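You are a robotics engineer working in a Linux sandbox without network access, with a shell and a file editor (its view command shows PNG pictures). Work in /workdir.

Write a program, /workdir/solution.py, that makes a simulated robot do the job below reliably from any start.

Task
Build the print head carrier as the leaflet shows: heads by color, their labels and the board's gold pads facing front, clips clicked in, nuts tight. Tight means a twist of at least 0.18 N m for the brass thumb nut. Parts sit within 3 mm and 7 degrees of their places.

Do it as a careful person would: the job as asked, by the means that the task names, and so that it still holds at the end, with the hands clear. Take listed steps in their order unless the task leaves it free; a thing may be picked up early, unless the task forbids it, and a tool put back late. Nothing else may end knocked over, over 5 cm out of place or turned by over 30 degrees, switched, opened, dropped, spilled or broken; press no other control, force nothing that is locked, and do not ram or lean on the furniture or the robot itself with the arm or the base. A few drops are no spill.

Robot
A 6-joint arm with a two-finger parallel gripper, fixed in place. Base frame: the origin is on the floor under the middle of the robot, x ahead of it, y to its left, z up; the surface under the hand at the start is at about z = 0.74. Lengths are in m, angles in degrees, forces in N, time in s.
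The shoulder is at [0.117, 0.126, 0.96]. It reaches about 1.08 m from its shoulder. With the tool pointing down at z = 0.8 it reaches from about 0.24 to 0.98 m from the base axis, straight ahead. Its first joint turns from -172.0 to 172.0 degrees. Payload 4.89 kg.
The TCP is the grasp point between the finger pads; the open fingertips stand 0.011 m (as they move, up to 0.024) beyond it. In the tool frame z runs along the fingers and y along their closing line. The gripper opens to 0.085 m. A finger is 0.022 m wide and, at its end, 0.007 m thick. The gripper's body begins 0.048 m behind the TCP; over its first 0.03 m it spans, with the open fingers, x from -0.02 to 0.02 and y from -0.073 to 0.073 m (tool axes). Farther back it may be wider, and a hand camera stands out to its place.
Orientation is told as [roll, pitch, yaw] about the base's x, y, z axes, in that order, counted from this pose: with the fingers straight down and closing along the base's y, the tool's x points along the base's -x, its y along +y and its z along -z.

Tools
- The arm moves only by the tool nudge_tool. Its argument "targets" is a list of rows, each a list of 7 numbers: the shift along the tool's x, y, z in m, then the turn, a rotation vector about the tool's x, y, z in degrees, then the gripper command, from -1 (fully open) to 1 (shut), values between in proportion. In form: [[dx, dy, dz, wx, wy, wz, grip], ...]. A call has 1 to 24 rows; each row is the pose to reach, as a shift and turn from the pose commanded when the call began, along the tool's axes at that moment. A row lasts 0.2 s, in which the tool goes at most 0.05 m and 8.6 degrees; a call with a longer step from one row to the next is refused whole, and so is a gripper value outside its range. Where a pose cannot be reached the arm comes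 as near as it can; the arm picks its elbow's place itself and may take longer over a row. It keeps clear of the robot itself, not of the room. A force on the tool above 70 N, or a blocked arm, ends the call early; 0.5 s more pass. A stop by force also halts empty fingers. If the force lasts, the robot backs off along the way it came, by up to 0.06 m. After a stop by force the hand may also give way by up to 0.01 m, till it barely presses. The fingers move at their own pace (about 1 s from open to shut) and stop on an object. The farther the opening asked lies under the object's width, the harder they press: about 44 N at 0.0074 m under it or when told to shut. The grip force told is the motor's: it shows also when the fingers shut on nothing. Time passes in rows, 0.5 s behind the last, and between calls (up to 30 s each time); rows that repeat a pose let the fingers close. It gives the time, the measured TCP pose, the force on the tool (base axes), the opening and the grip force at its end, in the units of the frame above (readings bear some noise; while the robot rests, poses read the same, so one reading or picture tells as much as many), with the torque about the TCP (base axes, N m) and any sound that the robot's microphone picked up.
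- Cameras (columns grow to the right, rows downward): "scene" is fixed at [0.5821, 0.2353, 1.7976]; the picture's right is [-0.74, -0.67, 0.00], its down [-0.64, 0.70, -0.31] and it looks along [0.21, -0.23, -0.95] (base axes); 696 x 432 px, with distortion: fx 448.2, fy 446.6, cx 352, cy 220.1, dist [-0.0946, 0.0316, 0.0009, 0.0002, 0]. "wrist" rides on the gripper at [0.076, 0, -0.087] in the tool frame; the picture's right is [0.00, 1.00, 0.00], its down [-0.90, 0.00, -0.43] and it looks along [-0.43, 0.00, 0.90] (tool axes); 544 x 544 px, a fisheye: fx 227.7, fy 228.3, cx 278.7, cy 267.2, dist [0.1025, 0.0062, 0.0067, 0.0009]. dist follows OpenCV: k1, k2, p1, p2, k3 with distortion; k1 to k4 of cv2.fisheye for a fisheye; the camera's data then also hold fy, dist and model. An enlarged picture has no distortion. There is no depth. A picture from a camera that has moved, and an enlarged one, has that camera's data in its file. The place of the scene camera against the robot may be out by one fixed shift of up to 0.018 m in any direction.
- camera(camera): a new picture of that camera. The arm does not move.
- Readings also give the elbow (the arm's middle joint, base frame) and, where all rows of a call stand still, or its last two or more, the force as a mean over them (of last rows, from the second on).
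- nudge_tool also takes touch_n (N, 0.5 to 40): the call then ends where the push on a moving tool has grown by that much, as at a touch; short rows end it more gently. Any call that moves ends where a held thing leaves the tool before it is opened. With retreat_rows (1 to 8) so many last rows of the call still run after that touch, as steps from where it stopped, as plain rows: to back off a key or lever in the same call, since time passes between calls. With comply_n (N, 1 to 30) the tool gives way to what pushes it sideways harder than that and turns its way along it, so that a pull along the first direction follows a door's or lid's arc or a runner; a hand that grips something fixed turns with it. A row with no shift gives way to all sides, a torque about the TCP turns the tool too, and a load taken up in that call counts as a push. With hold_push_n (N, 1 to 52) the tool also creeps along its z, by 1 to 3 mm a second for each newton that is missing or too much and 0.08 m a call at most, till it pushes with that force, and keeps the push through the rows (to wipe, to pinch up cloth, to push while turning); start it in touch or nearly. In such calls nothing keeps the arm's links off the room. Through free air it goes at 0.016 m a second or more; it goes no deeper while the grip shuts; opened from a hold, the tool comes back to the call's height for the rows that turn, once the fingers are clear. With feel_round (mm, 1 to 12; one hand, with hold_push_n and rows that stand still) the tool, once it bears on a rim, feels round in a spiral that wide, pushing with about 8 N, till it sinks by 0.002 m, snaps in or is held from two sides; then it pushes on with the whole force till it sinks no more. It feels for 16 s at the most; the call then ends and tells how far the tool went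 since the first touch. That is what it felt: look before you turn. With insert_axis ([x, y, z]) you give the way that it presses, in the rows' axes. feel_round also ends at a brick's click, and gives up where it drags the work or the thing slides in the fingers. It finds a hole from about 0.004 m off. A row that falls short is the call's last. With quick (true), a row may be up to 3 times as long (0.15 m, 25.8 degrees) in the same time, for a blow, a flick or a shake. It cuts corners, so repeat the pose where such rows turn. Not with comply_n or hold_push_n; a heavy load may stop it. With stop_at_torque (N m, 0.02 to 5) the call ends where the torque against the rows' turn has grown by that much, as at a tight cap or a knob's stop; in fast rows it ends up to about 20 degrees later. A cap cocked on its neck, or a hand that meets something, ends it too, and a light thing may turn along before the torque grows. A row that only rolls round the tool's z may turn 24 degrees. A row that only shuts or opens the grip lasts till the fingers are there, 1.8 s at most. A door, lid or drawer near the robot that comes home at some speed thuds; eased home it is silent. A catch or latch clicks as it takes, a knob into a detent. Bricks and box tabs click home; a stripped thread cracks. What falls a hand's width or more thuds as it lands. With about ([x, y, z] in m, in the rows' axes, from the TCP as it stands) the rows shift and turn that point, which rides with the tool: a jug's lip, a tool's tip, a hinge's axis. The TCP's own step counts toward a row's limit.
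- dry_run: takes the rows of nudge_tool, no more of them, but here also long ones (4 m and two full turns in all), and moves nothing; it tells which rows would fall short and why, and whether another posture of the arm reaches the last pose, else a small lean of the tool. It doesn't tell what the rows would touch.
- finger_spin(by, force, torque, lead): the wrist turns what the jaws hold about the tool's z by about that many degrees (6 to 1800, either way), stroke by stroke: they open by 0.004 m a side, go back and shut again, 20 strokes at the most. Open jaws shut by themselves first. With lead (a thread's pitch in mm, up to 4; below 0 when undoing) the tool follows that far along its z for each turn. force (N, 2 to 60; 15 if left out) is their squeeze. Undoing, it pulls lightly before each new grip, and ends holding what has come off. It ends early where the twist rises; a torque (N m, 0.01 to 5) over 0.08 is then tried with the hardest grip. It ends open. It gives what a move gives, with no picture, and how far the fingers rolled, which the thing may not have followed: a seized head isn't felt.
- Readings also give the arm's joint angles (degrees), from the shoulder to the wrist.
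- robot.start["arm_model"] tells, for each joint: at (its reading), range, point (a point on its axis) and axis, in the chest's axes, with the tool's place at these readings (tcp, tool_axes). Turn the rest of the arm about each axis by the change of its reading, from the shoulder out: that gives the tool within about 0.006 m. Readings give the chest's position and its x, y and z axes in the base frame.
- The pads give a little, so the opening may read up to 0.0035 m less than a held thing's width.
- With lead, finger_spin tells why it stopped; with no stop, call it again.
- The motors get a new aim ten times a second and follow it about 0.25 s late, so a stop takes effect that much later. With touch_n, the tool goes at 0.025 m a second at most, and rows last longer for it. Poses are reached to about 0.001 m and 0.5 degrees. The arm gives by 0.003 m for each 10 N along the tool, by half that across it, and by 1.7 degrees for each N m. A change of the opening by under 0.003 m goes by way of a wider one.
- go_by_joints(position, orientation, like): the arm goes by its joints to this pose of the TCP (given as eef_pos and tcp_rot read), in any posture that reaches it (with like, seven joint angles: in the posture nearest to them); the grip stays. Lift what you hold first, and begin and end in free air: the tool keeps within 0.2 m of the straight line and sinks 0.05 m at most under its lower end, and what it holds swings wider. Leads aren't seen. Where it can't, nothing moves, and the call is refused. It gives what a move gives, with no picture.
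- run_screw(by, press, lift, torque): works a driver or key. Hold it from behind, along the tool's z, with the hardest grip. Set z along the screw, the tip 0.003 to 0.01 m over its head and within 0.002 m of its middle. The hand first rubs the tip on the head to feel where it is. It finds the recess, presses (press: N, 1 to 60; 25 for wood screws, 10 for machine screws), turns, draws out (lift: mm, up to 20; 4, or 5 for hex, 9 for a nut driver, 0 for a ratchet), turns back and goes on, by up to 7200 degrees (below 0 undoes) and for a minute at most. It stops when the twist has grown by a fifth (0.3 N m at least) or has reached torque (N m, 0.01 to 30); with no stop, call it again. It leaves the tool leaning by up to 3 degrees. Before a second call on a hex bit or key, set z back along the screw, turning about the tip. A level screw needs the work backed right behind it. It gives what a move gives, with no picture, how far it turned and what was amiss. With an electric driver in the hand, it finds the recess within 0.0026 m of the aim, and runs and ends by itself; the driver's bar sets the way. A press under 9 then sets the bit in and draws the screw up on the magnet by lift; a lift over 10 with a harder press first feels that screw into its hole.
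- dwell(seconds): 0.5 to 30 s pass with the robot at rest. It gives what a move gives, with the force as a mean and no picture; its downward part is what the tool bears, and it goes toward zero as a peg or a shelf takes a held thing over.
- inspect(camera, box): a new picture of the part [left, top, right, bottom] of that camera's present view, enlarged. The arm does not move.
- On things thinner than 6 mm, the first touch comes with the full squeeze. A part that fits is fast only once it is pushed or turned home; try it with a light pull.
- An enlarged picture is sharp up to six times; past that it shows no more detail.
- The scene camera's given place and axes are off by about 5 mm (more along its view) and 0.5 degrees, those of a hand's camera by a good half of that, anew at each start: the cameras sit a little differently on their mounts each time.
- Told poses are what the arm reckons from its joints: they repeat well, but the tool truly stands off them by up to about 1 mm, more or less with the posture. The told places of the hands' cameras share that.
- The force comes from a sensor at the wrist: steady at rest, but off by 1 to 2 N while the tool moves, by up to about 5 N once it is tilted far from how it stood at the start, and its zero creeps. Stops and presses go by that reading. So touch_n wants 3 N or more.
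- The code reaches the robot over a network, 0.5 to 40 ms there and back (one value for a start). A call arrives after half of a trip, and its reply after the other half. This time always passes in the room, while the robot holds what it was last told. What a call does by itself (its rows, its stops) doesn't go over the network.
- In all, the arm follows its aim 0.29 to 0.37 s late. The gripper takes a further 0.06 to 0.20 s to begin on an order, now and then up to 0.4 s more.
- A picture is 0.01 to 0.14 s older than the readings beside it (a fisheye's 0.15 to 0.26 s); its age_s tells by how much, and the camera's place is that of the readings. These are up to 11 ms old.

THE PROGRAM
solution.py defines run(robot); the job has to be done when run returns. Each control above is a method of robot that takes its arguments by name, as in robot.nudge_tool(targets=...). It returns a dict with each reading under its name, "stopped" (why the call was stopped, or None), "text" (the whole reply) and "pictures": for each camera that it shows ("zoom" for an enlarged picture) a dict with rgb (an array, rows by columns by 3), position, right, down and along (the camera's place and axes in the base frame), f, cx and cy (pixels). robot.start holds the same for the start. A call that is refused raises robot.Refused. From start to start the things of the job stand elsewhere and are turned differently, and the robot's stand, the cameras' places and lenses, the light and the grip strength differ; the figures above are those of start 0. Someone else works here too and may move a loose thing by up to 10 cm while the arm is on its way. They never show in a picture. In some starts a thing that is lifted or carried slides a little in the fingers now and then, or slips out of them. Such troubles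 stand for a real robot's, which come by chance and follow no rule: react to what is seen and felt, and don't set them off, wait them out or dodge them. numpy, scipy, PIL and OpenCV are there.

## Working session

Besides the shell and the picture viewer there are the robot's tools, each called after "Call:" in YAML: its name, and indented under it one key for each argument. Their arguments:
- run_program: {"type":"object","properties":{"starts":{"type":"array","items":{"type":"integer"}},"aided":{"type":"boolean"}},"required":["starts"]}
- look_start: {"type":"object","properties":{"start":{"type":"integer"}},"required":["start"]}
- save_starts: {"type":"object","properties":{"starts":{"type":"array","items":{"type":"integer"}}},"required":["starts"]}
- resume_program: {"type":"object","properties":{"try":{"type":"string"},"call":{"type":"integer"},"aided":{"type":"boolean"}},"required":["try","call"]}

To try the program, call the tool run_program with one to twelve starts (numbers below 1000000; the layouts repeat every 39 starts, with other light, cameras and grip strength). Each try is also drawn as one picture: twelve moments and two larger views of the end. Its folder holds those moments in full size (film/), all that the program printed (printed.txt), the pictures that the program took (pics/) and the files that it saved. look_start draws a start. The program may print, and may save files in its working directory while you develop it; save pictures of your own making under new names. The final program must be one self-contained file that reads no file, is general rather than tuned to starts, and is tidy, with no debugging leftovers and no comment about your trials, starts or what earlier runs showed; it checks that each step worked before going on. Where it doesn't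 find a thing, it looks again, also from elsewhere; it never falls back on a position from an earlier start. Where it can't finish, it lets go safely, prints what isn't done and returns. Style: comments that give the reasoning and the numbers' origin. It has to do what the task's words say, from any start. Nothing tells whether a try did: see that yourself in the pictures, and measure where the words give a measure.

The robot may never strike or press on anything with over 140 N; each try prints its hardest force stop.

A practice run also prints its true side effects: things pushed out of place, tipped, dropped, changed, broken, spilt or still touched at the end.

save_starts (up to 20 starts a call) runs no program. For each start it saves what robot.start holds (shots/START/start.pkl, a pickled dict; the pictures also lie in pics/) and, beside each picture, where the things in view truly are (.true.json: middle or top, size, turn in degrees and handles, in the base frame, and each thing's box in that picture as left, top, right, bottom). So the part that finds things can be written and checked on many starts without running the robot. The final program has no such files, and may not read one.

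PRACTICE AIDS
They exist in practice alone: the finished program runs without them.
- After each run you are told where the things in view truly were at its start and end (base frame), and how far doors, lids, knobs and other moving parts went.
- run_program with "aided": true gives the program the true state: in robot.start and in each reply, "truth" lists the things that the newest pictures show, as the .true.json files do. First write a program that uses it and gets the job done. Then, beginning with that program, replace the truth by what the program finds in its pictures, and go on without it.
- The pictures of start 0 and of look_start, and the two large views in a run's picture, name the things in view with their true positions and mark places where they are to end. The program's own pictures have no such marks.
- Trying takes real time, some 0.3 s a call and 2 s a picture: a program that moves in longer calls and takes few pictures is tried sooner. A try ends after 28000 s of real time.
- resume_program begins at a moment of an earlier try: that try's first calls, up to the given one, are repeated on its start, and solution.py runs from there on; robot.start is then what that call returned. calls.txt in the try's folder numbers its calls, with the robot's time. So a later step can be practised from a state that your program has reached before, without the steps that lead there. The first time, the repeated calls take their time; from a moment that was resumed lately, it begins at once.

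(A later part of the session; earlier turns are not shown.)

```bash
cd /workdir; cat src/50_spot.py
```

```text
# ---------------------------------------------------------------------------
# Finding things on the bench
# ---------------------------------------------------------------------------

# Colours in terms of View.tints: the hue (the angle of the first two tints) and its spread, the
# range of saturation (their length), and the range of brightness. They were read off pictures
# under many lamps. Black and brass have a second row for where they mirror the lamp.
COLOURS = [
    ("red", -2, 18, 0.25, 9, -9, 9), ("orange", 42, 14, 0.33, 9, -9, 9),
    ("wood", 49, 14, 0.13, 0.9, -9, 0), ("bronze", 53, 14, 0.13, 0.9, -9, 9),
    ("brass", 76, 18, 0.15, 1.1, -9, 9), ("brass", 110, 35, 0.05, 0.45, 0.15, 9),
    ("yellow", 86, 14, 0.3, 9, -9, 9), ("felt", 102, 36, 0.04, 0.6, -9, 9),
    ("green", 149, 28, 0.2, 9, -9, 9), ("teal", 187, 12, 0.25, 9, -9, 9),
    ("cyan", 211, 16, 0.28, 9, -9, 9), ("white", 240, 28, 0.055, 0.33, -0.6, 9),
    ("purple", 286, 16, 0.28, 9, -9, 9), ("magenta", 326, 17, 0.35, 9, -9, 9),
    ("black", 0, 999, 0.001, 0.4, -9, -0.8), ("black", 250, 28, 0.07, 0.4, -9, 0)]


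def likeness(view, *colours):
    """How well each pixel has one of the colours, from 0 to 1."""
    a, b, light = cv2.split(view.tints)
    saturation, hue = cv2.cartToPolar(a, b, angleInDegrees=True)
    maps = []
    for _, middle, spread, least, most, darkest, brightest in (c for c in COLOURS if c[0] in colours):
        off = (hue - middle + 180) % 360 - 180
        # Light from the bench tints shadows tan: in the dark, such hues need more saturation.
        excess = saturation - least + (0.2 * np.minimum(light, 0) if 30 < middle < 120 else 0)
        within = np.minimum.reduce([2 * excess / least, 3 * (1 - saturation / most),
                                    2 * (light - darkest), 2 * (brightest - light)])
        maps.append(np.exp(-0.5 * (off / spread) ** 4) * np.clip(within + 0.5, 0, 1))
    return np.max(maps, axis=0)


def level(values):
    """A shift along the bench and a turn about its normal."""
    return twist([values[0], values[1], 0, 0, 0, values[2]])


class Part:
    """A part as it was seen: `spot` is its place and yaw on the bench."""

    def __init__(self, kind, rest, spot, merit=1.0):
        self.kind, self.rest, self.spot, self.merit = kind, rest, spot, merit

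    @staticmethod
    def lying(kind, frame, merit):
        """A part in any pose; its spot is then as little tilted as its rests allow."""
        ways = [(frame @ same @ inv(rest.frame), rest) for rest in kind.rests for same in kind.symmetries]
        spot, rest = max(ways, key=lambda way: way[0][2, 2])
        return Part(kind, rest, spot, merit)

    @property
    def frame(self):
        return self.spot @ self.rest.frame

    @property
    def middle(self):
        return moved(self.frame, self.kind.shape.middle)

    @property
    def raised(self):
        """Whether it lies on or against something, rather than on the bare bench."""
        return self.spot[2, 3] > TABLE + 2.5 or self.spot[2, 2] < np.cos(np.radians(4))

    @property
    def solid(self):
        return self.rest.shape.at(self.frame)

    def outline(self, view, colour, yaws, reach):
        """Moves, by up to `reach` mm and one of the yaws, to where it covers most of its colour."""
        scale, pixel = view.scale(self.middle), view.project(self.middle)
        shrink = min(1.0, 45 / (scale * norm(self.rest.shape.size)))  # a coarse match will do
        half, slack = int(scale * norm(self.rest.shape.size) * 0.75), int(scale * reach)
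        corner = np.round(pixel) - half
        grid = np.float32([[shrink, 0, shrink * (slack - corner[0])],
                           [0, shrink, shrink * (slack - corner[1])]])
        window = cv2.warpAffine(cv2.GaussianBlur(colour, (0, 0), 0.4 / shrink) - 0.35, grid,
                                (int(2 * shrink * (half + slack)) + 1,) * 2)
        best = (-np.inf,)
        for yaw in yaws:
            mask = view.cover(self.rest.shape, self.spot @ turn(Z, yaw) @ self.rest.frame, corner,
                              (2 * half, 2 * half))
            mask = cv2.resize(np.float32(mask), None, None, shrink, shrink, cv2.INTER_AREA)
            _, score, _, at = cv2.minMaxLoc(cv2.matchTemplate(window, mask, cv2.TM_CCORR))
            best = max(best, (score, yaw, at))
        found = view.on_plane(pixel + np.array(best[2]) / shrink - slack, self.middle[2])
        self.spot = shift(found - self.middle) @ self.spot @ turn(Z, best[1])

    def settled(self, view, colour):
        """The part fitted to the edges, and rated by them and by the colour inside and around."""
        inverse, grain = inv(view.camera), max(1.0, 2 / view.scale(self.middle))
        shape, spot = self.rest.shape, self.spot
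        values, support = fit(shape, [view], lambda v, _: inverse @ spot @ level(v) @ self.rest.frame,
                              [3, 3, 10], grain * np.array([2.5, 2, 1.5, 1, 0.7, 0.5]), [view.hand])
        part = Part(self.kind, self.rest, spot @ level(values))
        inside, width = view.cover(shape, part.frame), 2 * int(3 * view.scale(self.middle)) + 1
        around = cv2.dilate(inside, np.ones((width, width), np.uint8)) - inside
        shown = view.inside(view.project(moved(part.frame, shape.points)), 0).mean()
        contrast = max(0.0, cv2.mean(colour, inside)[0] - cv2.mean(colour, around)[0])
        part.merit = shown * support * contrast ** 0.5 * (0.9 if self.rest.tipped else 1)
        return part

    def fitted(self, view, colour):
        """As settled(), with a second start in case shadow or glare has misled the colour."""
        part, length = self.settled(view, colour), max(self.rest.shape.size)
        # A small part's outline says little of its yaw.
        unsure = length < 40 and part.merit < 0.75 and (self.kind is not NUT or self.rest.tipped == 1)
        yaws = range(0, self.rest.period, 15) if unsure else (0,)
        slides = [view.slide(part.rest.shape, part.spot @ turn(Z, yaw) @ part.rest.frame, 4 + length / 10)
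                  for yaw in yaws]
        (aside, _), yaw = max(zip(slides, yaws), key=lambda slide: slide[0][1])
        if norm(aside) < 1 and not yaw:
            return part
        other = Part(self.kind, self.rest, shift(aside) @ part.spot @ turn(Z, yaw))
        return max(part, other.settled(view, colour), key=lambda p: p.merit)

    def marked(self, view):
        """Up to 0.6 if the marks that face the camera show, down to -0.4 if not; 0 if none face it."""
        if not self.kind.marks:
            return 0.0
        ends = view.project(moved(self.frame, self.kind.marks.seen_from(moved(inv(self.frame), view.eye))[0]))
        ends = ends[view.inside(ends).all(1)]
        return view.edges(ends, 1.5)[2].mean() - 0.4 if len(ends) else 0.0

    def oriented(self, view, rests):
        """The likeliest of the ways to fill this part's outline, and its lead over the next."""
        kind, options = self.kind, []
        colour, extent = likeness(view, *self.rest.colours), abs(self.rest.frame[:3, :3] @ kind.shape.size)
        body = corners(kind.hold).mean(0)  # whichever way up, it is on the same line of sight
        pixel = view.project(moved(self.frame, body))
        for rest, yaw in itertools.product(rests, (0, 90, 180, 270)):
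            spot = self.spot @ turn(Z, yaw)
            place = moved(spot @ rest.frame, body)
            part = Part(kind, rest, shift(view.on_plane(pixel, place[2]) - place) @ spot)
            if (abs(abs((turn(Z, yaw) @ rest.frame)[:3, :3] @ kind.shape.size) - extent).max() < 2.5
                    and not any(kind.alike(part.frame, other.frame) for other in options)):
                options.append(part.settled(view, colour))
        scores = [part.merit + part.marked(view) - 0.05 * part.rest.tipped for part in options]
        dbg("oriented", [(p.rest.tipped, p.merit, p.marked(view)) for p in options])  #DBG
        return options[np.argmax(scores)], max(scores) - max(sorted(scores)[:-1], default=-1)


def spot_parts(view, kind, rests, allowed):
    """The places in a view, among the allowed pixels, that may hold a part of this kind."""
    found, colours = [], {rest.colours: likeness(view, *rest.colours) for rest in rests}
    blur = np.median(kind.shape.size) / 4.5 * view.table_scale  # so that smaller specks don't stand out
    heat = cv2.GaussianBlur(colours[rests[0].colours] * allowed, (0, 0), blur)
    for _ in range(5):
        _, warmth, _, pixel = cv2.minMaxLoc(heat)
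        if warmth < 0.25:
            break
        tries = []
        for rest in rests:
            colour, length = colours[rest.colours], max(rest.shape.size)
            height, step = moved(rest.frame, rest.shape.middle)[2], 400 / max(length, 40)
            part = Part(kind, rest, on_table(*view.on_plane(np.array(pixel), TABLE + height)[:2], 0))
            part.outline(view, colour * allowed, np.arange(0, rest.period, 2 * step), length / 2)
            part.outline(view, colour * allowed, np.arange(-1.5, 1.6, 0.5) * step, 5)
            tries.append(part.fitted(view, colour))
            if tries[-1].merit > 0.85:
                break
        found.append(max(tries, key=lambda p: p.merit))
        heat *= cv2.dilate(view.cover(found[-1].rest.shape, found[-1].frame), np.ones((9, 9), np.uint8)) == 0
        cv2.circle(heat, pixel, int(2 * blur), 0, -1)
    return found


def covering_poses(kind, views, colours, near, random):
    """Poses near a point that cover most of a colour in all views, climbed to from random ones."""
    shape, (points, areas) = kind.shape, kind.shape.skin
    turns, places = Rotation.random(300, random), random.normal(near, 3, (300, 3))
    for step in np.geomspace(1, 0.05, 60):
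        new = Rotation.from_rotvec(random.normal(0, 0.35 * step, places.shape)) * turns
        places = np.r_[places, places + new.apply(random.normal(0, step * (3 + shape.size / 7), places.shape))]
        turns = Rotation.concatenate([turns, new])
        axes = turns.as_matrix().transpose(0, 2, 1)
        spots, faces = points @ axes + places[:, None], areas @ axes
        scores = sum((np.maximum((faces * unit(view.eye - places)[:, None]).sum(2), 0)
                      * (view.sample(colour, spots) - 0.35)).sum(1)
                     for view, colour in zip(views, colours)).reshape(2, -1)
        order = np.argsort(-scores.max(0))[:max(30, int(0.95 * scores.shape[1]))]
        order += scores.argmax(0)[order] * scores.shape[1]  # of each pair, the better one goes on
        turns, places = turns[order], places[order]
    poses = []
    for frame in map(pose, turns.as_matrix(), places):
        if not any(kind.alike(frame, other) for other in poses):
            poses.append(frame)
    return poses


def spot_fallen(views, kind, around, known, hints):
    """A part that lies any way, also on other things, from views of its place from all round.

    Unless one of the hints (doubtful sightings) bears out, the views vote for where its colour
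    is, and poses there are fitted to the edges.
    """
    shape, random = kind.shape, np.random.default_rng(0)
    colours = [likeness(view, kind.colour) for view in views]
    blockers = [Solid.join([view.hand, known.seen_in(view.camera)]) for view in views]

    def blurred(mm):
        return [cv2.GaussianBlur(c, (0, 0), mm * view.table_scale) for view, c in zip(views, colours)]

    def settled(guess):
        values, support = fit(shape, views,
                              lambda v, k: inv(views[k].camera) @ guess @ twist(v) @ shift(-shape.middle),
                              [3] * 3 + [10] * 3, [3, 2.5, 2, 1.5, 1, 0.7, 0.5], blockers)
        frame = guess @ twist(values) @ shift(-shape.middle)
        solid, points = shape.at(frame), moved(frame, shape.points)
        shown = np.sort([view.inside(view.project(points)).mean() for view in views])[-3:].mean()
        possible = min(solid.gap(known), solid.lowest() - TABLE) > -3
        # Of two poses that look alike, the more upright one is likelier.
        return possible * shown * (support + 0.03 * frame[2, 2]), guess @ twist(values)

    def best_of(guesses):  # jolted and fitted anew some times, in case it has settled on wrong edges
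        best = max(map(settled, guesses), key=itemgetter(0))
        for jolt in random.normal(0, [*shape.size / 12, 8, 4, 4], (20, 6)):
            best = max(best, settled(best[1] @ twist(jolt)), key=itemgetter(0))
        return best

    grid = np.mgrid[-150:151:4, -150:151:4, 2:120:4].reshape(3, -1).T + [*around[:2], TABLE]
    votes = [view.sample(colour, grid) for view, colour in zip(views, blurred(np.median(shape.size) / 4.5))]
    votes = np.sort(votes, axis=0)[1:].mean(0) * ~known.holds(grid, 2)  # it may be hidden in one view
    found = [best_of(part.frame @ shift(shape.middle) for part in hints) if hints else (0.0, np.eye(4))]
    while len(found) < 4 and votes.max() > 0.25 and found[-1][0] < 0.7:
        peak = grid[votes.argmax()]
        votes *= norm(grid - peak) > max(shape.size) / 2 + 10
        found.append(best_of(covering_poses(kind, views, blurred(0.7), peak, random)[:8]))
        dbg("fallen", peak, found[-1][0], found[-1][1][:3, 3], found[-1][1][2, 2])  #DBG
    merit, frame = max(found, key=itemgetter(0))
    flips = [np.eye(4)] + [turn(axis, 180) for axis in (X, Y, Z) if kind is BOARD]  # told apart by its pads
    return max((Part.lying(kind, frame @ flip @ shift(-shape.middle), merit) for flip in flips),
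               key=lambda part: sum(part.marked(view) for view in views))


def spot_held(view, mount, load, standing):
    """How a part sits in the fingers: its pose in the tool frame, and the support for it.

    One picture says little about depth. While the part still stands on the bench its height is
    known, so the picture gives its place along the pads. A later change is a slide downward.
    """
    camera, down = inv(mount), -view.tool[2, :3]
    pads = shift(0, 0, fingertip(view.opening) - 6) @ turn(Y, np.degrees(np.arctan2(down[0], down[2])))
    blockers = [Solid.of(hand_boxes(view.opening)[:2 if load.thin else 11], camera)]

    def place(v, _):
        return camera @ pads @ twist(v) @ inv(pads) @ load.held

    # Each trial: how far it may go along the pads, downward and in pitch; its start; its doubt.
    if standing:
        trials = [((2, 0.3, 0.3), x, 0, abs(x) / 200) for x in (0, -2, 2, -4, 4)]
    else:
        trials = ([((0.25, 0.25, 0.2), 0, 0, 0)]
                  + [((0.25, 4, 1.5), 0, z, 0.04 + z / 300) for z in (0, 3, 6, 9, 13)]
                  + [((3, 3, 1.5), x, z, 0.12 if max(load.shape.size) > 60 else 0.3)
                     for x in (0, -3, 3) for z in (0, 4)])
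    results = []
    for (along, downward, pitch), x, z, doubt in trials:
        values, support = fit(load.shape, [view], place, [along, 0.35, downward, 0.3, pitch, 0.4],
                              [2, 1.5, 1, 0.7, 0.5], blockers, start=np.array([x, 0, z, 0, 0, 0]))
        results.append((support - doubt - max(0, abs(values[0]) - 2 * along) / 5, support, values))
    _, support, values = max(results, key=lambda result: result[0])
    dbg("in hand", "A" if standing else "B", values, support)  #DBG
    return mount @ place(values, 0), support


def spot_carrier(view):
    """The carrier's pose, from a cyan and a magenta patch side by side and then from its edges."""
    patches = []
    for colour in ("cyan", "magenta"):
        _, _, stats, middles = cv2.connectedComponentsWithStats(np.uint8(likeness(view, colour) > 0.4))
        patches.append(view.on_plane(middles[1:][stats[1:, 4] > 12], TABLE + PATCH_Z))
    best, least = None, 0.6
    for cyan, magenta in itertools.product(*patches):
        x, y, _ = magenta - cyan
        if abs(np.hypot(x, y) - 24) > 5:
            continue
        for off in (0, -4, 4):  # two patches give the yaw to some degrees only
            guess = (on_table(*(cyan + magenta)[:2] / 2, np.degrees(np.arctan2(y, x)) + off)
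                     @ shift(0, -PATCH_Y, 0))
            values, support = fit(ROUGH_CARRIER, [view],
                                  lambda v, _: inv(view.camera) @ guess @ level(v) @ shift(0, 0, v[3]),
                                  [5, 5, 4, 3], [8, 6, 4, 3, 2, 1.5], inner=1)
            if support > least:
                best, least = guess @ level(values), support
    return best


def calibrate(views, carrier):
    """The carrier's pose and the camera's error on its mount, from views at different yaws.

    As the hand turns, the mount's error turns with it while the carrier stays; that tells the
    two apart. Each view may also be off by the arm's own error, some tenths of a mm.
    """
    def place(v, k):
        return inv(views[k].told @ twist(v[3:9])) @ shift(v[9 + 3 * k:12 + 3 * k]) @ carrier @ level(v)

    spread, blockers = [9, 9, 3] + [4] * 3 + [0.25] * 3 + [0.3] * 3 * len(views), [v.hand for v in views]
    values = np.r_[np.zeros(9), np.ravel([v.slide(ROUGH_CARRIER, carrier, 14)[0] for v in views])]
    for _ in range(3):  # a view that settled on wrong edges starts anew from what the others say
        values, _ = fit(ROUGH_CARRIER, views, place, spread, [3, 3, 2, 1.5, 1], blockers, 1, values)
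        values[9:] = 0
    values, support = fit(CARRIER, views, place, spread, [1, 0.7, 0.6, 0.5], blockers, 1, values)
    dbg("calibrate", values[:9], support, values[9:].reshape(-1, 3).T)  #DBG
    return carrier @ level(values), twist(values[3:9]), support


def spot_leaflet(views, carrier):
    """The middle and yaw of the leaflet's foot: the longest straight border of white behind the carrier."""
    points = []
    for view in views:
        white = np.argwhere(likeness(view, "white")[::3, ::3] > 0.5)[:, ::-1] * 3.0
        points.append(moved(inv(carrier), view.on_plane(white, TABLE)))
    points = np.concatenate(points)
    points = points[(points[:, 1] > 88) & (points[:, 1] < 420) & (abs(points[:, 0]) < 500)]
    best, least = None, 200
    for yaw in range(-40, 41):
        x, y, _ = moved(turn(Z, -yaw), points).T
        before = np.cumsum(np.histogram(y, np.arange(0, 450, 2))[0])
        jump = before[16:] - 2 * before[8:-8] + before[:-16]
        if jump.max() > least:
            least, foot = jump.max(), 2 * jump.argmax() + 18
            along = np.sort(x[(y > foot) & (y < foot + 60)])
            counts = np.searchsorted(along, along + LEAFLET_WIDTH) - np.arange(len(along))
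            along = along[counts.argmax():][:counts.max()]
            best = carrier @ turn(Z, yaw) @ shift((along[0] + along[-1]) / 2, foot, 0)
    return best
```

```bash
cd /workdir; cat src/60_bench.py
```

```text
# ---------------------------------------------------------------------------
# What stands on the bench, and where that leaves room for the hand
# ---------------------------------------------------------------------------

TRAVEL = TABLE + 118  # the lowest point of hand and part on the way: over the finished carrier
SURE = 0.65  # a true sighting mostly has more merit than this, a false one hardly ever


class Bench:
    """The carrier with what is fitted so far, the loose parts, and the fixed things around."""

    def __init__(self, carrier):
        self.carrier, self.fitted, self.parts = carrier, [], []
        self.fixtures = [(CARRIER, carrier)]
        self.upset = False  # once something has fallen, parts may lie any way up

    def rests(self, kind):
        if kind is BOARD and not any(shape is STAND for shape, _ in self.fixtures):
            return [IN_STAND]
        return kind.rests if self.upset else kind.rests[:1]

    def wanted(self, kind):
        return sum(seat.kind is kind and seat not in self.fitted for seat in SEATS)

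    def lacks(self, kind, merit=0.0):
        """Whether a part of this kind is yet to be seen, or to be seen that well."""
        return sum(part.kind is kind and part.merit > merit for part in self.parts) < self.wanted(kind)

    def doubtful(self, kind):
        return [part for part in self.parts if part.kind is kind and part.merit <= SURE]

    def standing(self):
        """Shapes and poses of all that isn't loose."""
        return self.fixtures + [(seat.kind.shape, self.carrier @ seat.frame) for seat in self.fitted]

    def obstacles(self, *but):
        return Solid.join([shape.at(frame) for shape, frame in self.standing()]
                          + [part.solid for part in self.parts if part not in but]
                          + [Solid.of([WALL], self.carrier)])

    def open_pixels(self, view):
        """The pixels of a view in which a loose part can show."""
        pixels = np.dstack(np.meshgrid(*(np.arange(n) for n in view.rgb.shape[1::-1])))
        x, y, _ = moved(inv(self.carrier), view.on_plane(pixels, TABLE)).transpose(2, 0, 1)
        taken = sum(view.cover(shape, frame) for shape, frame in self.standing())
        taken += view.cover(Shape.of(hand_boxes(view.opening)[:4]), view.camera @ inv(MOUNT))
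        return (taken == 0) & (x > BENCH[0]) & (x < BENCH[1]) & (y > BENCH[2]) & (y < BENCH[3])

    def update(self, views):
        """Takes in what the views show of the loose parts; gives the parts seen in them.

        Sightings are taken best first, as long as they don't overlap. What was seen earlier
        counts for less than a good new sighting, and less still if it should have shown now.
        """
        fresh, kinds = [], dict.fromkeys(seat.kind for seat in SEATS if seat not in self.fitted)
        for view in views:
            allowed = self.open_pixels(view)
            # Kinds of a vague colour come last, when what is plainly something else is ruled out.
            for kind in sorted(kinds, key=lambda k: (k is FELT) + (k.colour in ("felt", "black", "bronze"))):
                for part in spot_parts(view, kind, self.rests(kind), allowed):
                    if part.merit > (0.15 if self.upset else 0.35):  # one that leans fits badly
                        fresh.append(part)
                    if part.merit > 0.75:
                        allowed = allowed & (view.cover(part.rest.shape, part.frame) == 0)
        for part in self.parts:
            shown = any(v.inside(v.project(moved(part.frame, part.rest.shape.points))).all() for v in views)
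            part.merit = min(part.merit, 0.5 if shown else 0.68)
        sightings, self.parts = sorted(fresh + self.parts, key=lambda p: -p.merit), []
        for part in sightings:
            if self.lacks(part.kind) and part.solid.gap(self.obstacles()) > -3:
                self.parts.append(part)
        return [part for part in self.parts if part in fresh]


class Grasp:
    """The tool's pose in a part's frame as it takes it and as it then holds it."""

    def __init__(self, taking, holding, width, cost, span=None):
        self.taking, self.holding, self.width, self.cost = taking, holding, width, cost
        self.span = span or width  # the opening that just clears the part as it lies


class Load:
    """A part in the fingers, with its pose in the tool frame and the way up it was taken."""

    def __init__(self, kind, rest, held, width):
        self.kind, self.shape, self.rest, self.held, self.width = kind, kind.shape, rest, held, width

    @property
    def points(self):
        return moved(self.held, self.shape.points)

    @property
    def thin(self):
        """Whether it is the board, held by its faces."""
        return self.width < 5

    @property
    def hanging(self):
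        return max(30, self.points[:, 2].max())


def grasps(kind, rest, tips, leans, tilts=(0,), offsets=(0,), ends=True):
    """Ways to take a resting part with the lowest corner of the pads `tips` over its underside.

    A lean turns the tool about the closing line, so the pads still lie flat on the part; it
    gains reach. A tilt leans it across that line, and the part rocks over as the pads close.
    """
    square = pose(rest.frame[:3, :3].round())
    floor = kind.shape.at(square).lowest()
    round_part = kind is NUT and rest.tipped != 1
    pad = np.array(list(itertools.product(range(-10, 11, 2), [0], range(-1, -37, -2))))  # 4 mm2 each
    for yaw in kind.turns if round_part else (0, 180, 90, 270):
        box = moved(square if round_part else turn(Z, -yaw) @ square, corners(rest.hold))
        middle, (length, width, _), top = box.mean(0), np.ptp(box, axis=0), box[:, 2].max()
        height = (floor + tips + min(top, floor + tips + 30)) / 2
        outer = (length / 2 - 14, 14 - length / 2) if ends and length > 50 else ()
        for lean, along in itertools.product(leans, (*offsets, *outer)) if width < 60 else ():
            sine, cosine = abs(np.sin(np.radians(lean))), np.cos(np.radians(lean))
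            grip = shift(middle[0] + along, middle[1], height)
            for tilt in tilts:
                # The pads are 22 mm wide; a tilt lowers one of them, as they stand 12 mm open.
                depth = (height - floor - tips - 11 * sine - abs(np.radians(tilt)) * (width / 2 + 9)) / cosine
                tip = turn(Y, -lean) @ DOWN @ shift(0, 0, depth)
                area = 4 * (abs(moved(grip @ tip, pad) - middle) <= np.ptp(box, axis=0) / 2).all(1).sum()
                if area >= 40:
                    frame, tool = inv(square) @ turn(Z, yaw) @ grip, tip @ shift(0, 0, -fingertip(width))
                    cost = (abs(lean) / 5 + abs(tilt) + 400 / area + 5 * (along in outer)
                            + 3 * (yaw % 180 != 0 and not round_part))
                    yield Grasp(frame @ turn(X, tilt) @ tool, frame @ tool, width, cost)


# A board that has fallen flat is taken by its long edges and laid on the bays, with its top edge
# 17 mm out over their front wall; its middle is then still 6 mm behind the wall's face.
ON_BAYS = shift(0, -30.3, BAY_RIM + 2) @ turn(X, 90)


# The cover and the latch bar are too long to be taken by their ends. Toppled, they are held high
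# up, rolled about their length past the tipping point, and let go to fall the rest of the way.
# The angles from upright to let go at: from the side (the latch tips at 50), and from upside
# down (the cover tips at 146).
ROLLED = {1: 43, 2: 138}


def upending_grasps(part):
    """Ways to take a flat board by the faces of its overhanging top, from 25 degrees above level.

    As the pads close, they tip it up about its foot. It may be pushed away by some mm before the
    upper pad meets it, so the fingers go 5 mm deeper than they are then taken to hold it.
    """
    span = 2 + 2 * BOARD.shape.size[2] * np.sin(np.radians(25))
    for grasp in grasps(BOARD, BOARD.rests[0], 35, (0, 10, -10, 20, -20), ends=False):
        taking = turn(X, -25 * np.sign(part.frame[2, 1])) @ shift(0, 0, -5) @ grasp.holding
        yield Grasp(taking, grasp.holding, grasp.width, grasp.cost, span)


class Planner:
    """Finds poses and ways that the arm reaches and that keep it clear of everything."""

    def __init__(self, arm, bench):
        self.arm, self.bench = arm, bench

    def room(self, tool, opening, obstacles, load=None):
        """The least gap between the arm's end and the obstacles; below 0 also if out of reach."""
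        if self.arm.spare(tool) < 3:
            return -100.0
        solids = [Solid.of(hand_boxes(opening), tool), self.arm.links(tool)]
        if load:
            solids.append(load.shape.at(tool @ load.held))
        solid = Solid.join(solids)
        return min(solid.gap(obstacles, 12), 3 * (solid.lowest() - TABLE))

    def within_reach(self, tool):
        """The pose, drawn towards the shoulder and turned off the roll's stop as far as need be."""
        inward = unit((self.arm.base - tool[:3, 3]) * [1, 1, 0])
        for _ in range(60):
            roll = self.arm.roll(tool)
            if abs(roll) > self.arm.roll_limit - 0.5:
                tool = tool @ turn(Z, -np.sign(roll))
            elif self.arm.span(tool) > self.arm.upper + self.arm.fore - 6:
                tool = shift(4 * inward) @ tool
            else:
                break
        return tool

    def way_up(self, tool, hanging, straight=16.0):
        """From a grasp up to where the hand travels, with a part `hanging` so far below the TCP."""
        up = Z - tool[2, 1] * tool[:3, 1]  # at first along the pads, in case they are tilted
        first = shift(straight * up / max(up[2], 0.1)) @ tool
        rise = max(TRAVEL + hanging - first[2, 3], 10)
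        return [first, self.within_reach(shift(rise * (Z - tool[:3, 2] * [0.7, 0.7, 0])) @ first)]

    def way_room(self, stations, opening, obstacles, load=None, step=25.0):
        poses = [p for a, b in zip(stations, stations[1:]) for p in self.arm.between(a, b, step, 20)]
        least = np.inf
        for tool in poses:
            least = min(least, self.room(tool, opening, obstacles, load))
            if least < 0:
                break
        return least

    def grasp_room(self, tool, width, obstacles):
        """The room at a grasp and on the way to it, and the opening to come with."""
        best = (self.room(tool, width, obstacles), width + 6)
        if best[0] > 0:
            way = [tool, tool] + self.way_up(tool, 30)
            best = max((min(best[0], self.way_room(way, width + extra, obstacles), extra / 2 - 1),
                        width + extra) for extra in (7, 14))
        return best

    def detour(self, start, goal, load):
        """A station by which a load goes round things rather than over them, lest it fall on one."""
        obstacles, radius = self.bench.obstacles(), max(load.shape.size[:2]) / 2 + 12
        a, b = (moved(tool @ load.held, load.shape.middle) for tool in (start, goal))
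        best = (np.inf,)
        for x, y in itertools.product(range(-200, 201, 40), repeat=2):
            via = (a + b) / 2 + [x, y, 0]
            cost = sum(norm(via - end) * (1 + 8 * obstacles.beneath(np.linspace(end, via, 20), radius).mean())
                       for end in (a, b))
            best = min(best, (cost, x, y))
        way = self.arm.between(start, goal, norm(goal[:3, 3] - start[:3, 3]) / 39.5 + 1e-6, 360)
        return self.within_reach(shift(*best[1:], 0) @ way[len(way) // 2])

    def route(self, start, goal, opening, load=None):
        """Stations from start to goal: straight if that is clear, else nearer to the robot and higher."""
        obstacles, best = self.bench.obstacles(), (-np.inf, [goal])
        inward = [unit((self.bench.carrier[:3, 3] - [250, 0, 0] - p[:3, 3]) * [1, 1, 0]) for p in (start, goal)]
        ways = [[self.detour(start, goal, load)], []] if load else [[]]
        ways += [[self.within_reach(shift(back * way + up * Z) @ p) for p, way in zip((start, goal), inward)]
                 for back, up in ((0, 40), (60, 30), (120, 60), (200, 80))]
        for way in ways:
            room = self.way_room([start, *way, goal], opening, obstacles, load, 40)
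            if room > best[0] + 1:
                best = (room, [*way, goal])
            if room > 8:
                break
        return best[1]

    def look_pose(self, part, now, tried=()):
        """A pose from which the camera sees two sides of the part, aslant and unhidden."""
        obstacles, others = self.bench.obstacles(), self.bench.obstacles(part)
        points, options = moved(part.frame, part.rest.shape.points), []
        for yaw, lean in itertools.product(range(0, 360, 15), (0, 10, 20, 30)):
            axes = tool_pose((0, 0, 0), yaw, lean)
            sight = (axes @ MOUNT)[:3, :3] @ unit(np.array([0, -0.07, 1]))  # just above the fingers
            eye = part.middle - sight * (TRAVEL + 105 - part.middle[2]) / -sight[2]
            tool = shift(eye - (axes @ MOUNT)[:3, 3]) @ axes
            if self.arm.spare(tool) < 6:
                continue
            facing = abs(sight @ part.spot[:3, :2])
            cost = (-100 * min(*facing, 0.25) + lean / 6 + abs(self.arm.roll(tool) - self.arm.roll(now)) / 40
                    + sum(max(0, 20 - apart(tool, other)[1] / 4) for other in tried))
            options.append((cost, len(options), tool, eye))
        best = None
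        for cost, _, tool, eye in sorted(options)[:40]:
            cost += 60 * others.hides(eye, points).mean()
            if (best is None or cost < best[0]) and self.room(tool, FULL_OPENING, obstacles) > 8:
                best = (cost, tool)
        return best[1] if best else now

    def backdrop(self, tool, load):
        """A pose near this one in which the camera sees the held part against the bare bench."""
        obstacles, best = self.bench.obstacles(), None
        eye = moved(tool, MOUNT[:3, 3])
        grown = corners(np.c_[load.shape.low - 4, load.shape.high + 4].ravel())
        rays = moved(tool @ load.held, (grown[:, None] + grown[None]).reshape(-1, 3) / 2) - eye
        behind = eye + rays * (TABLE - eye[2]) / rays[:, 2:]
        for x, y in itertools.product(range(-160, 161, 40), range(-280, 1, 40)):
            way = self.bench.carrier[:3, :2] @ [x, y]
            cost = (norm(way) + 1500 * obstacles.hides(eye + way, behind + way).mean()
                    + 150 * obstacles.beneath(eye + rays + way, 8).mean())
            if ((best is None or cost < best[0])
                    and self.room(shift(way) @ tool, load.width, obstacles, load) > 8):
                best = (cost, shift(way) @ tool)
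        return best[1] if best else tool

    def direct(self, part, seat, *ignored):
        """The best grasp that serves both on the bench and at the seat: (grasp, opening, goal)."""
        kind, obstacles, best = part.kind, self.bench.obstacles(part, *ignored), None
        if part.rest.tipped:
            options = upending_grasps(part) if kind is BOARD else ()
        elif kind is BOARD:  # it can't well be set down and taken anew, so any grasp has to do
            options = grasps(kind, part.rest, kind.tips[0], (0, 10, -10, 20, -20, 30, -30), range(-24, 25, 3))
        else:
            options = grasps(kind, part.rest, kind.tips[0], (0,) if kind is NUT else (0, 8, -8, 15, -15))
        for grasp in sorted(options, key=lambda g: g.cost):
            if best and grasp.cost > best[0]:
                break
            room, opening = self.grasp_room(part.frame @ grasp.taking, grasp.span, obstacles)
            for yaw in kind.turns if room > 1.5 else ():
                goal = self.bench.carrier @ seat.frame @ turn(Z, yaw)
                tool = goal @ grasp.holding
                # The fingers that spin a nut have to stay clear of the cover's grip.
                if kind is NUT and abs(tool[:3, 1] @ self.bench.carrier[:3, 1]) < 0.95:
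                    continue
                there = self.way_room([tool, tool] + self.way_up(tool, 60, seat.entry + 8), grasp.width + 6,
                                      obstacles)
                cost = grasp.cost + 2 * max(0, 5 - room) + max(0, 3 - there) + abs(self.arm.roll(tool)) / 90
                if there > 0.5 and (best is None or cost < best[0]):
                    best = (cost, grasp, opening, goal)
        return best and best[1:]

    def free_frames(self, rest, near, obstacles):
        """Poses to rest in, well within reach, off the bench's edge and with room all round, nearest first."""
        radius, spots = max(rest.shape.size) / 2 + 30, []
        for x, y in itertools.product(range(-400, 301, 35), range(BENCH[2] + 150, 41, 35)):
            place = moved(self.bench.carrier, [x, y, 0])
            if 430 < norm((place - self.arm.base)[:2]) < 830:
                room = Solid.of([centred(2 * radius, 2 * radius, 0, 60)], shift(place)).gap(obstacles, 40)
                if room > 0:
                    spots.append((norm(place - near) - 6 * room, *place[:2]))
        return [on_table(x, y, heading(self.bench.carrier) + yaw) @ rest.frame
                for _, x, y in sorted(spots)[:24:3] for yaw in (0, 90, -90, 180)]

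    def place_for(self, frames, holding, width, obstacles):
        """The first of the poses at which the hand has room to set a part down."""
        return next((f for f in frames if self.grasp_room(f @ holding, width, obstacles)[0] > 1.2), None)

    def takings(self, part, rest, obstacles, tips=None):
        """Grasps that take a part and can set it down to rest in this way: (cost, grasp, opening).

        A toppled part is righted on the way by a quarter turn about the closing line: the tool
        takes it leaning one way and sets it down leaning the other.
        """
        kind = part.kind
        if rest is part.rest:
            ways = range(-50, 51, 10), (0,) if kind is BOARD else (0, 8, -8, 14, -14, 20, -20), (0,)
        else:
            ways = (35, -35, 45, -45, 55, -55, 63, -63), (0,), range(-9, 10, 3)
        lowest = 0.5 if kind is BOARD else 3 if part.rest.tipped == 1 or part.raised else kind.tips[1]
        options = [grasp for extra in ((0, 4, 8, 13, 25, 40) if part.raised else (0, 5))
                   for grasp in grasps(kind, part.rest, (tips or lowest) + extra, *ways)]
        for grasp in sorted(options, key=lambda g: g.cost):
            tool, setting = part.frame @ grasp.taking, rest.frame @ grasp.holding
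            hand = Solid.of(hand_boxes(grasp.width + 2), setting)
            level = rest is part.rest or abs(setting[2, 1]) < 0.01
            if level and hand.lowest() > lowest / 2 and hand.gap(kind.shape.at(rest.frame)) > 0:
                room, opening = self.grasp_room(tool, grasp.width, obstacles)
                if room > 1.2:
                    cost = grasp.cost + 2 * max(0, 5 - room) + abs(self.arm.roll(tool)) / 90 + 20 * tool[2, 2]
                    yield cost, grasp, opening

    def stages(self, part, obstacles):
        """Where a part may go next, best first: (how it then rests, the poses for that, the tips' height)."""
        kind = part.kind

        def free(rest):
            return self.free_frames(rest, part.middle, obstacles)

        def handy(rest):  # a part that still lies is of use only where it can be righted
            return [frame for frame in free(rest) if not rest.tipped or any(
                next(self.takings(Part(kind, rest, frame @ inv(rest.frame)), better, obstacles), None)
                for better in kind.righter(rest))]

        if kind is BOARD:
            on_bays = self.bench.carrier @ ON_BAYS @ turn(Z, 0 if part.frame[2, 1] > 0 else 180)
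            if part.rest.tipped:
                yield part.rest, free(part.rest) if part.raised else [on_bays], None
        elif kind in (COVER, LATCH) and part.rest.tipped:
            frames = free(kind.tipped_by(turn(X, ROLLED[part.rest.tipped])))
            yield part.rest, [shift(0, 0, z) @ frame for z in (0, 4) for frame in frames], 14
            yield part.rest, free(part.rest), None
        else:
            for rest in ([] if part.raised else kind.righter(part.rest)) + [part.rest]:
                if next(self.takings(part, rest, obstacles), None):
                    yield rest, handy(rest), None

    def restage(self, part, *ignored):
        """How to move a part to a better place: (grasp, opening, its new pose, how it then rests)."""
        obstacles = self.bench.obstacles(part, *ignored)
        for rest, frames, tips in self.stages(part, obstacles):
            takings = itertools.islice(self.takings(part, rest, obstacles, tips), 13)
            for _, grasp, opening in sorted(takings, key=itemgetter(0)):
                frame = self.place_for(frames, grasp.holding, grasp.width, obstacles)
                if frame is not None:
                    return grasp, opening, frame, rest
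        return None

    def blocker(self, part, seat):
        """The neighbour to move out of the way of a part that can't be taken."""
        def helps(*others):
            return self.direct(part, seat, *others) or self.restage(part, *others)

        near = sorted((p for p in self.bench.parts if p is not part), key=lambda p: norm(p.middle - part.middle))
        movable = [p for p in near[:5] if self.restage(p)]
        return next((p for p in movable if helps(p)), movable[0]) if movable and helps(*movable) else None
```

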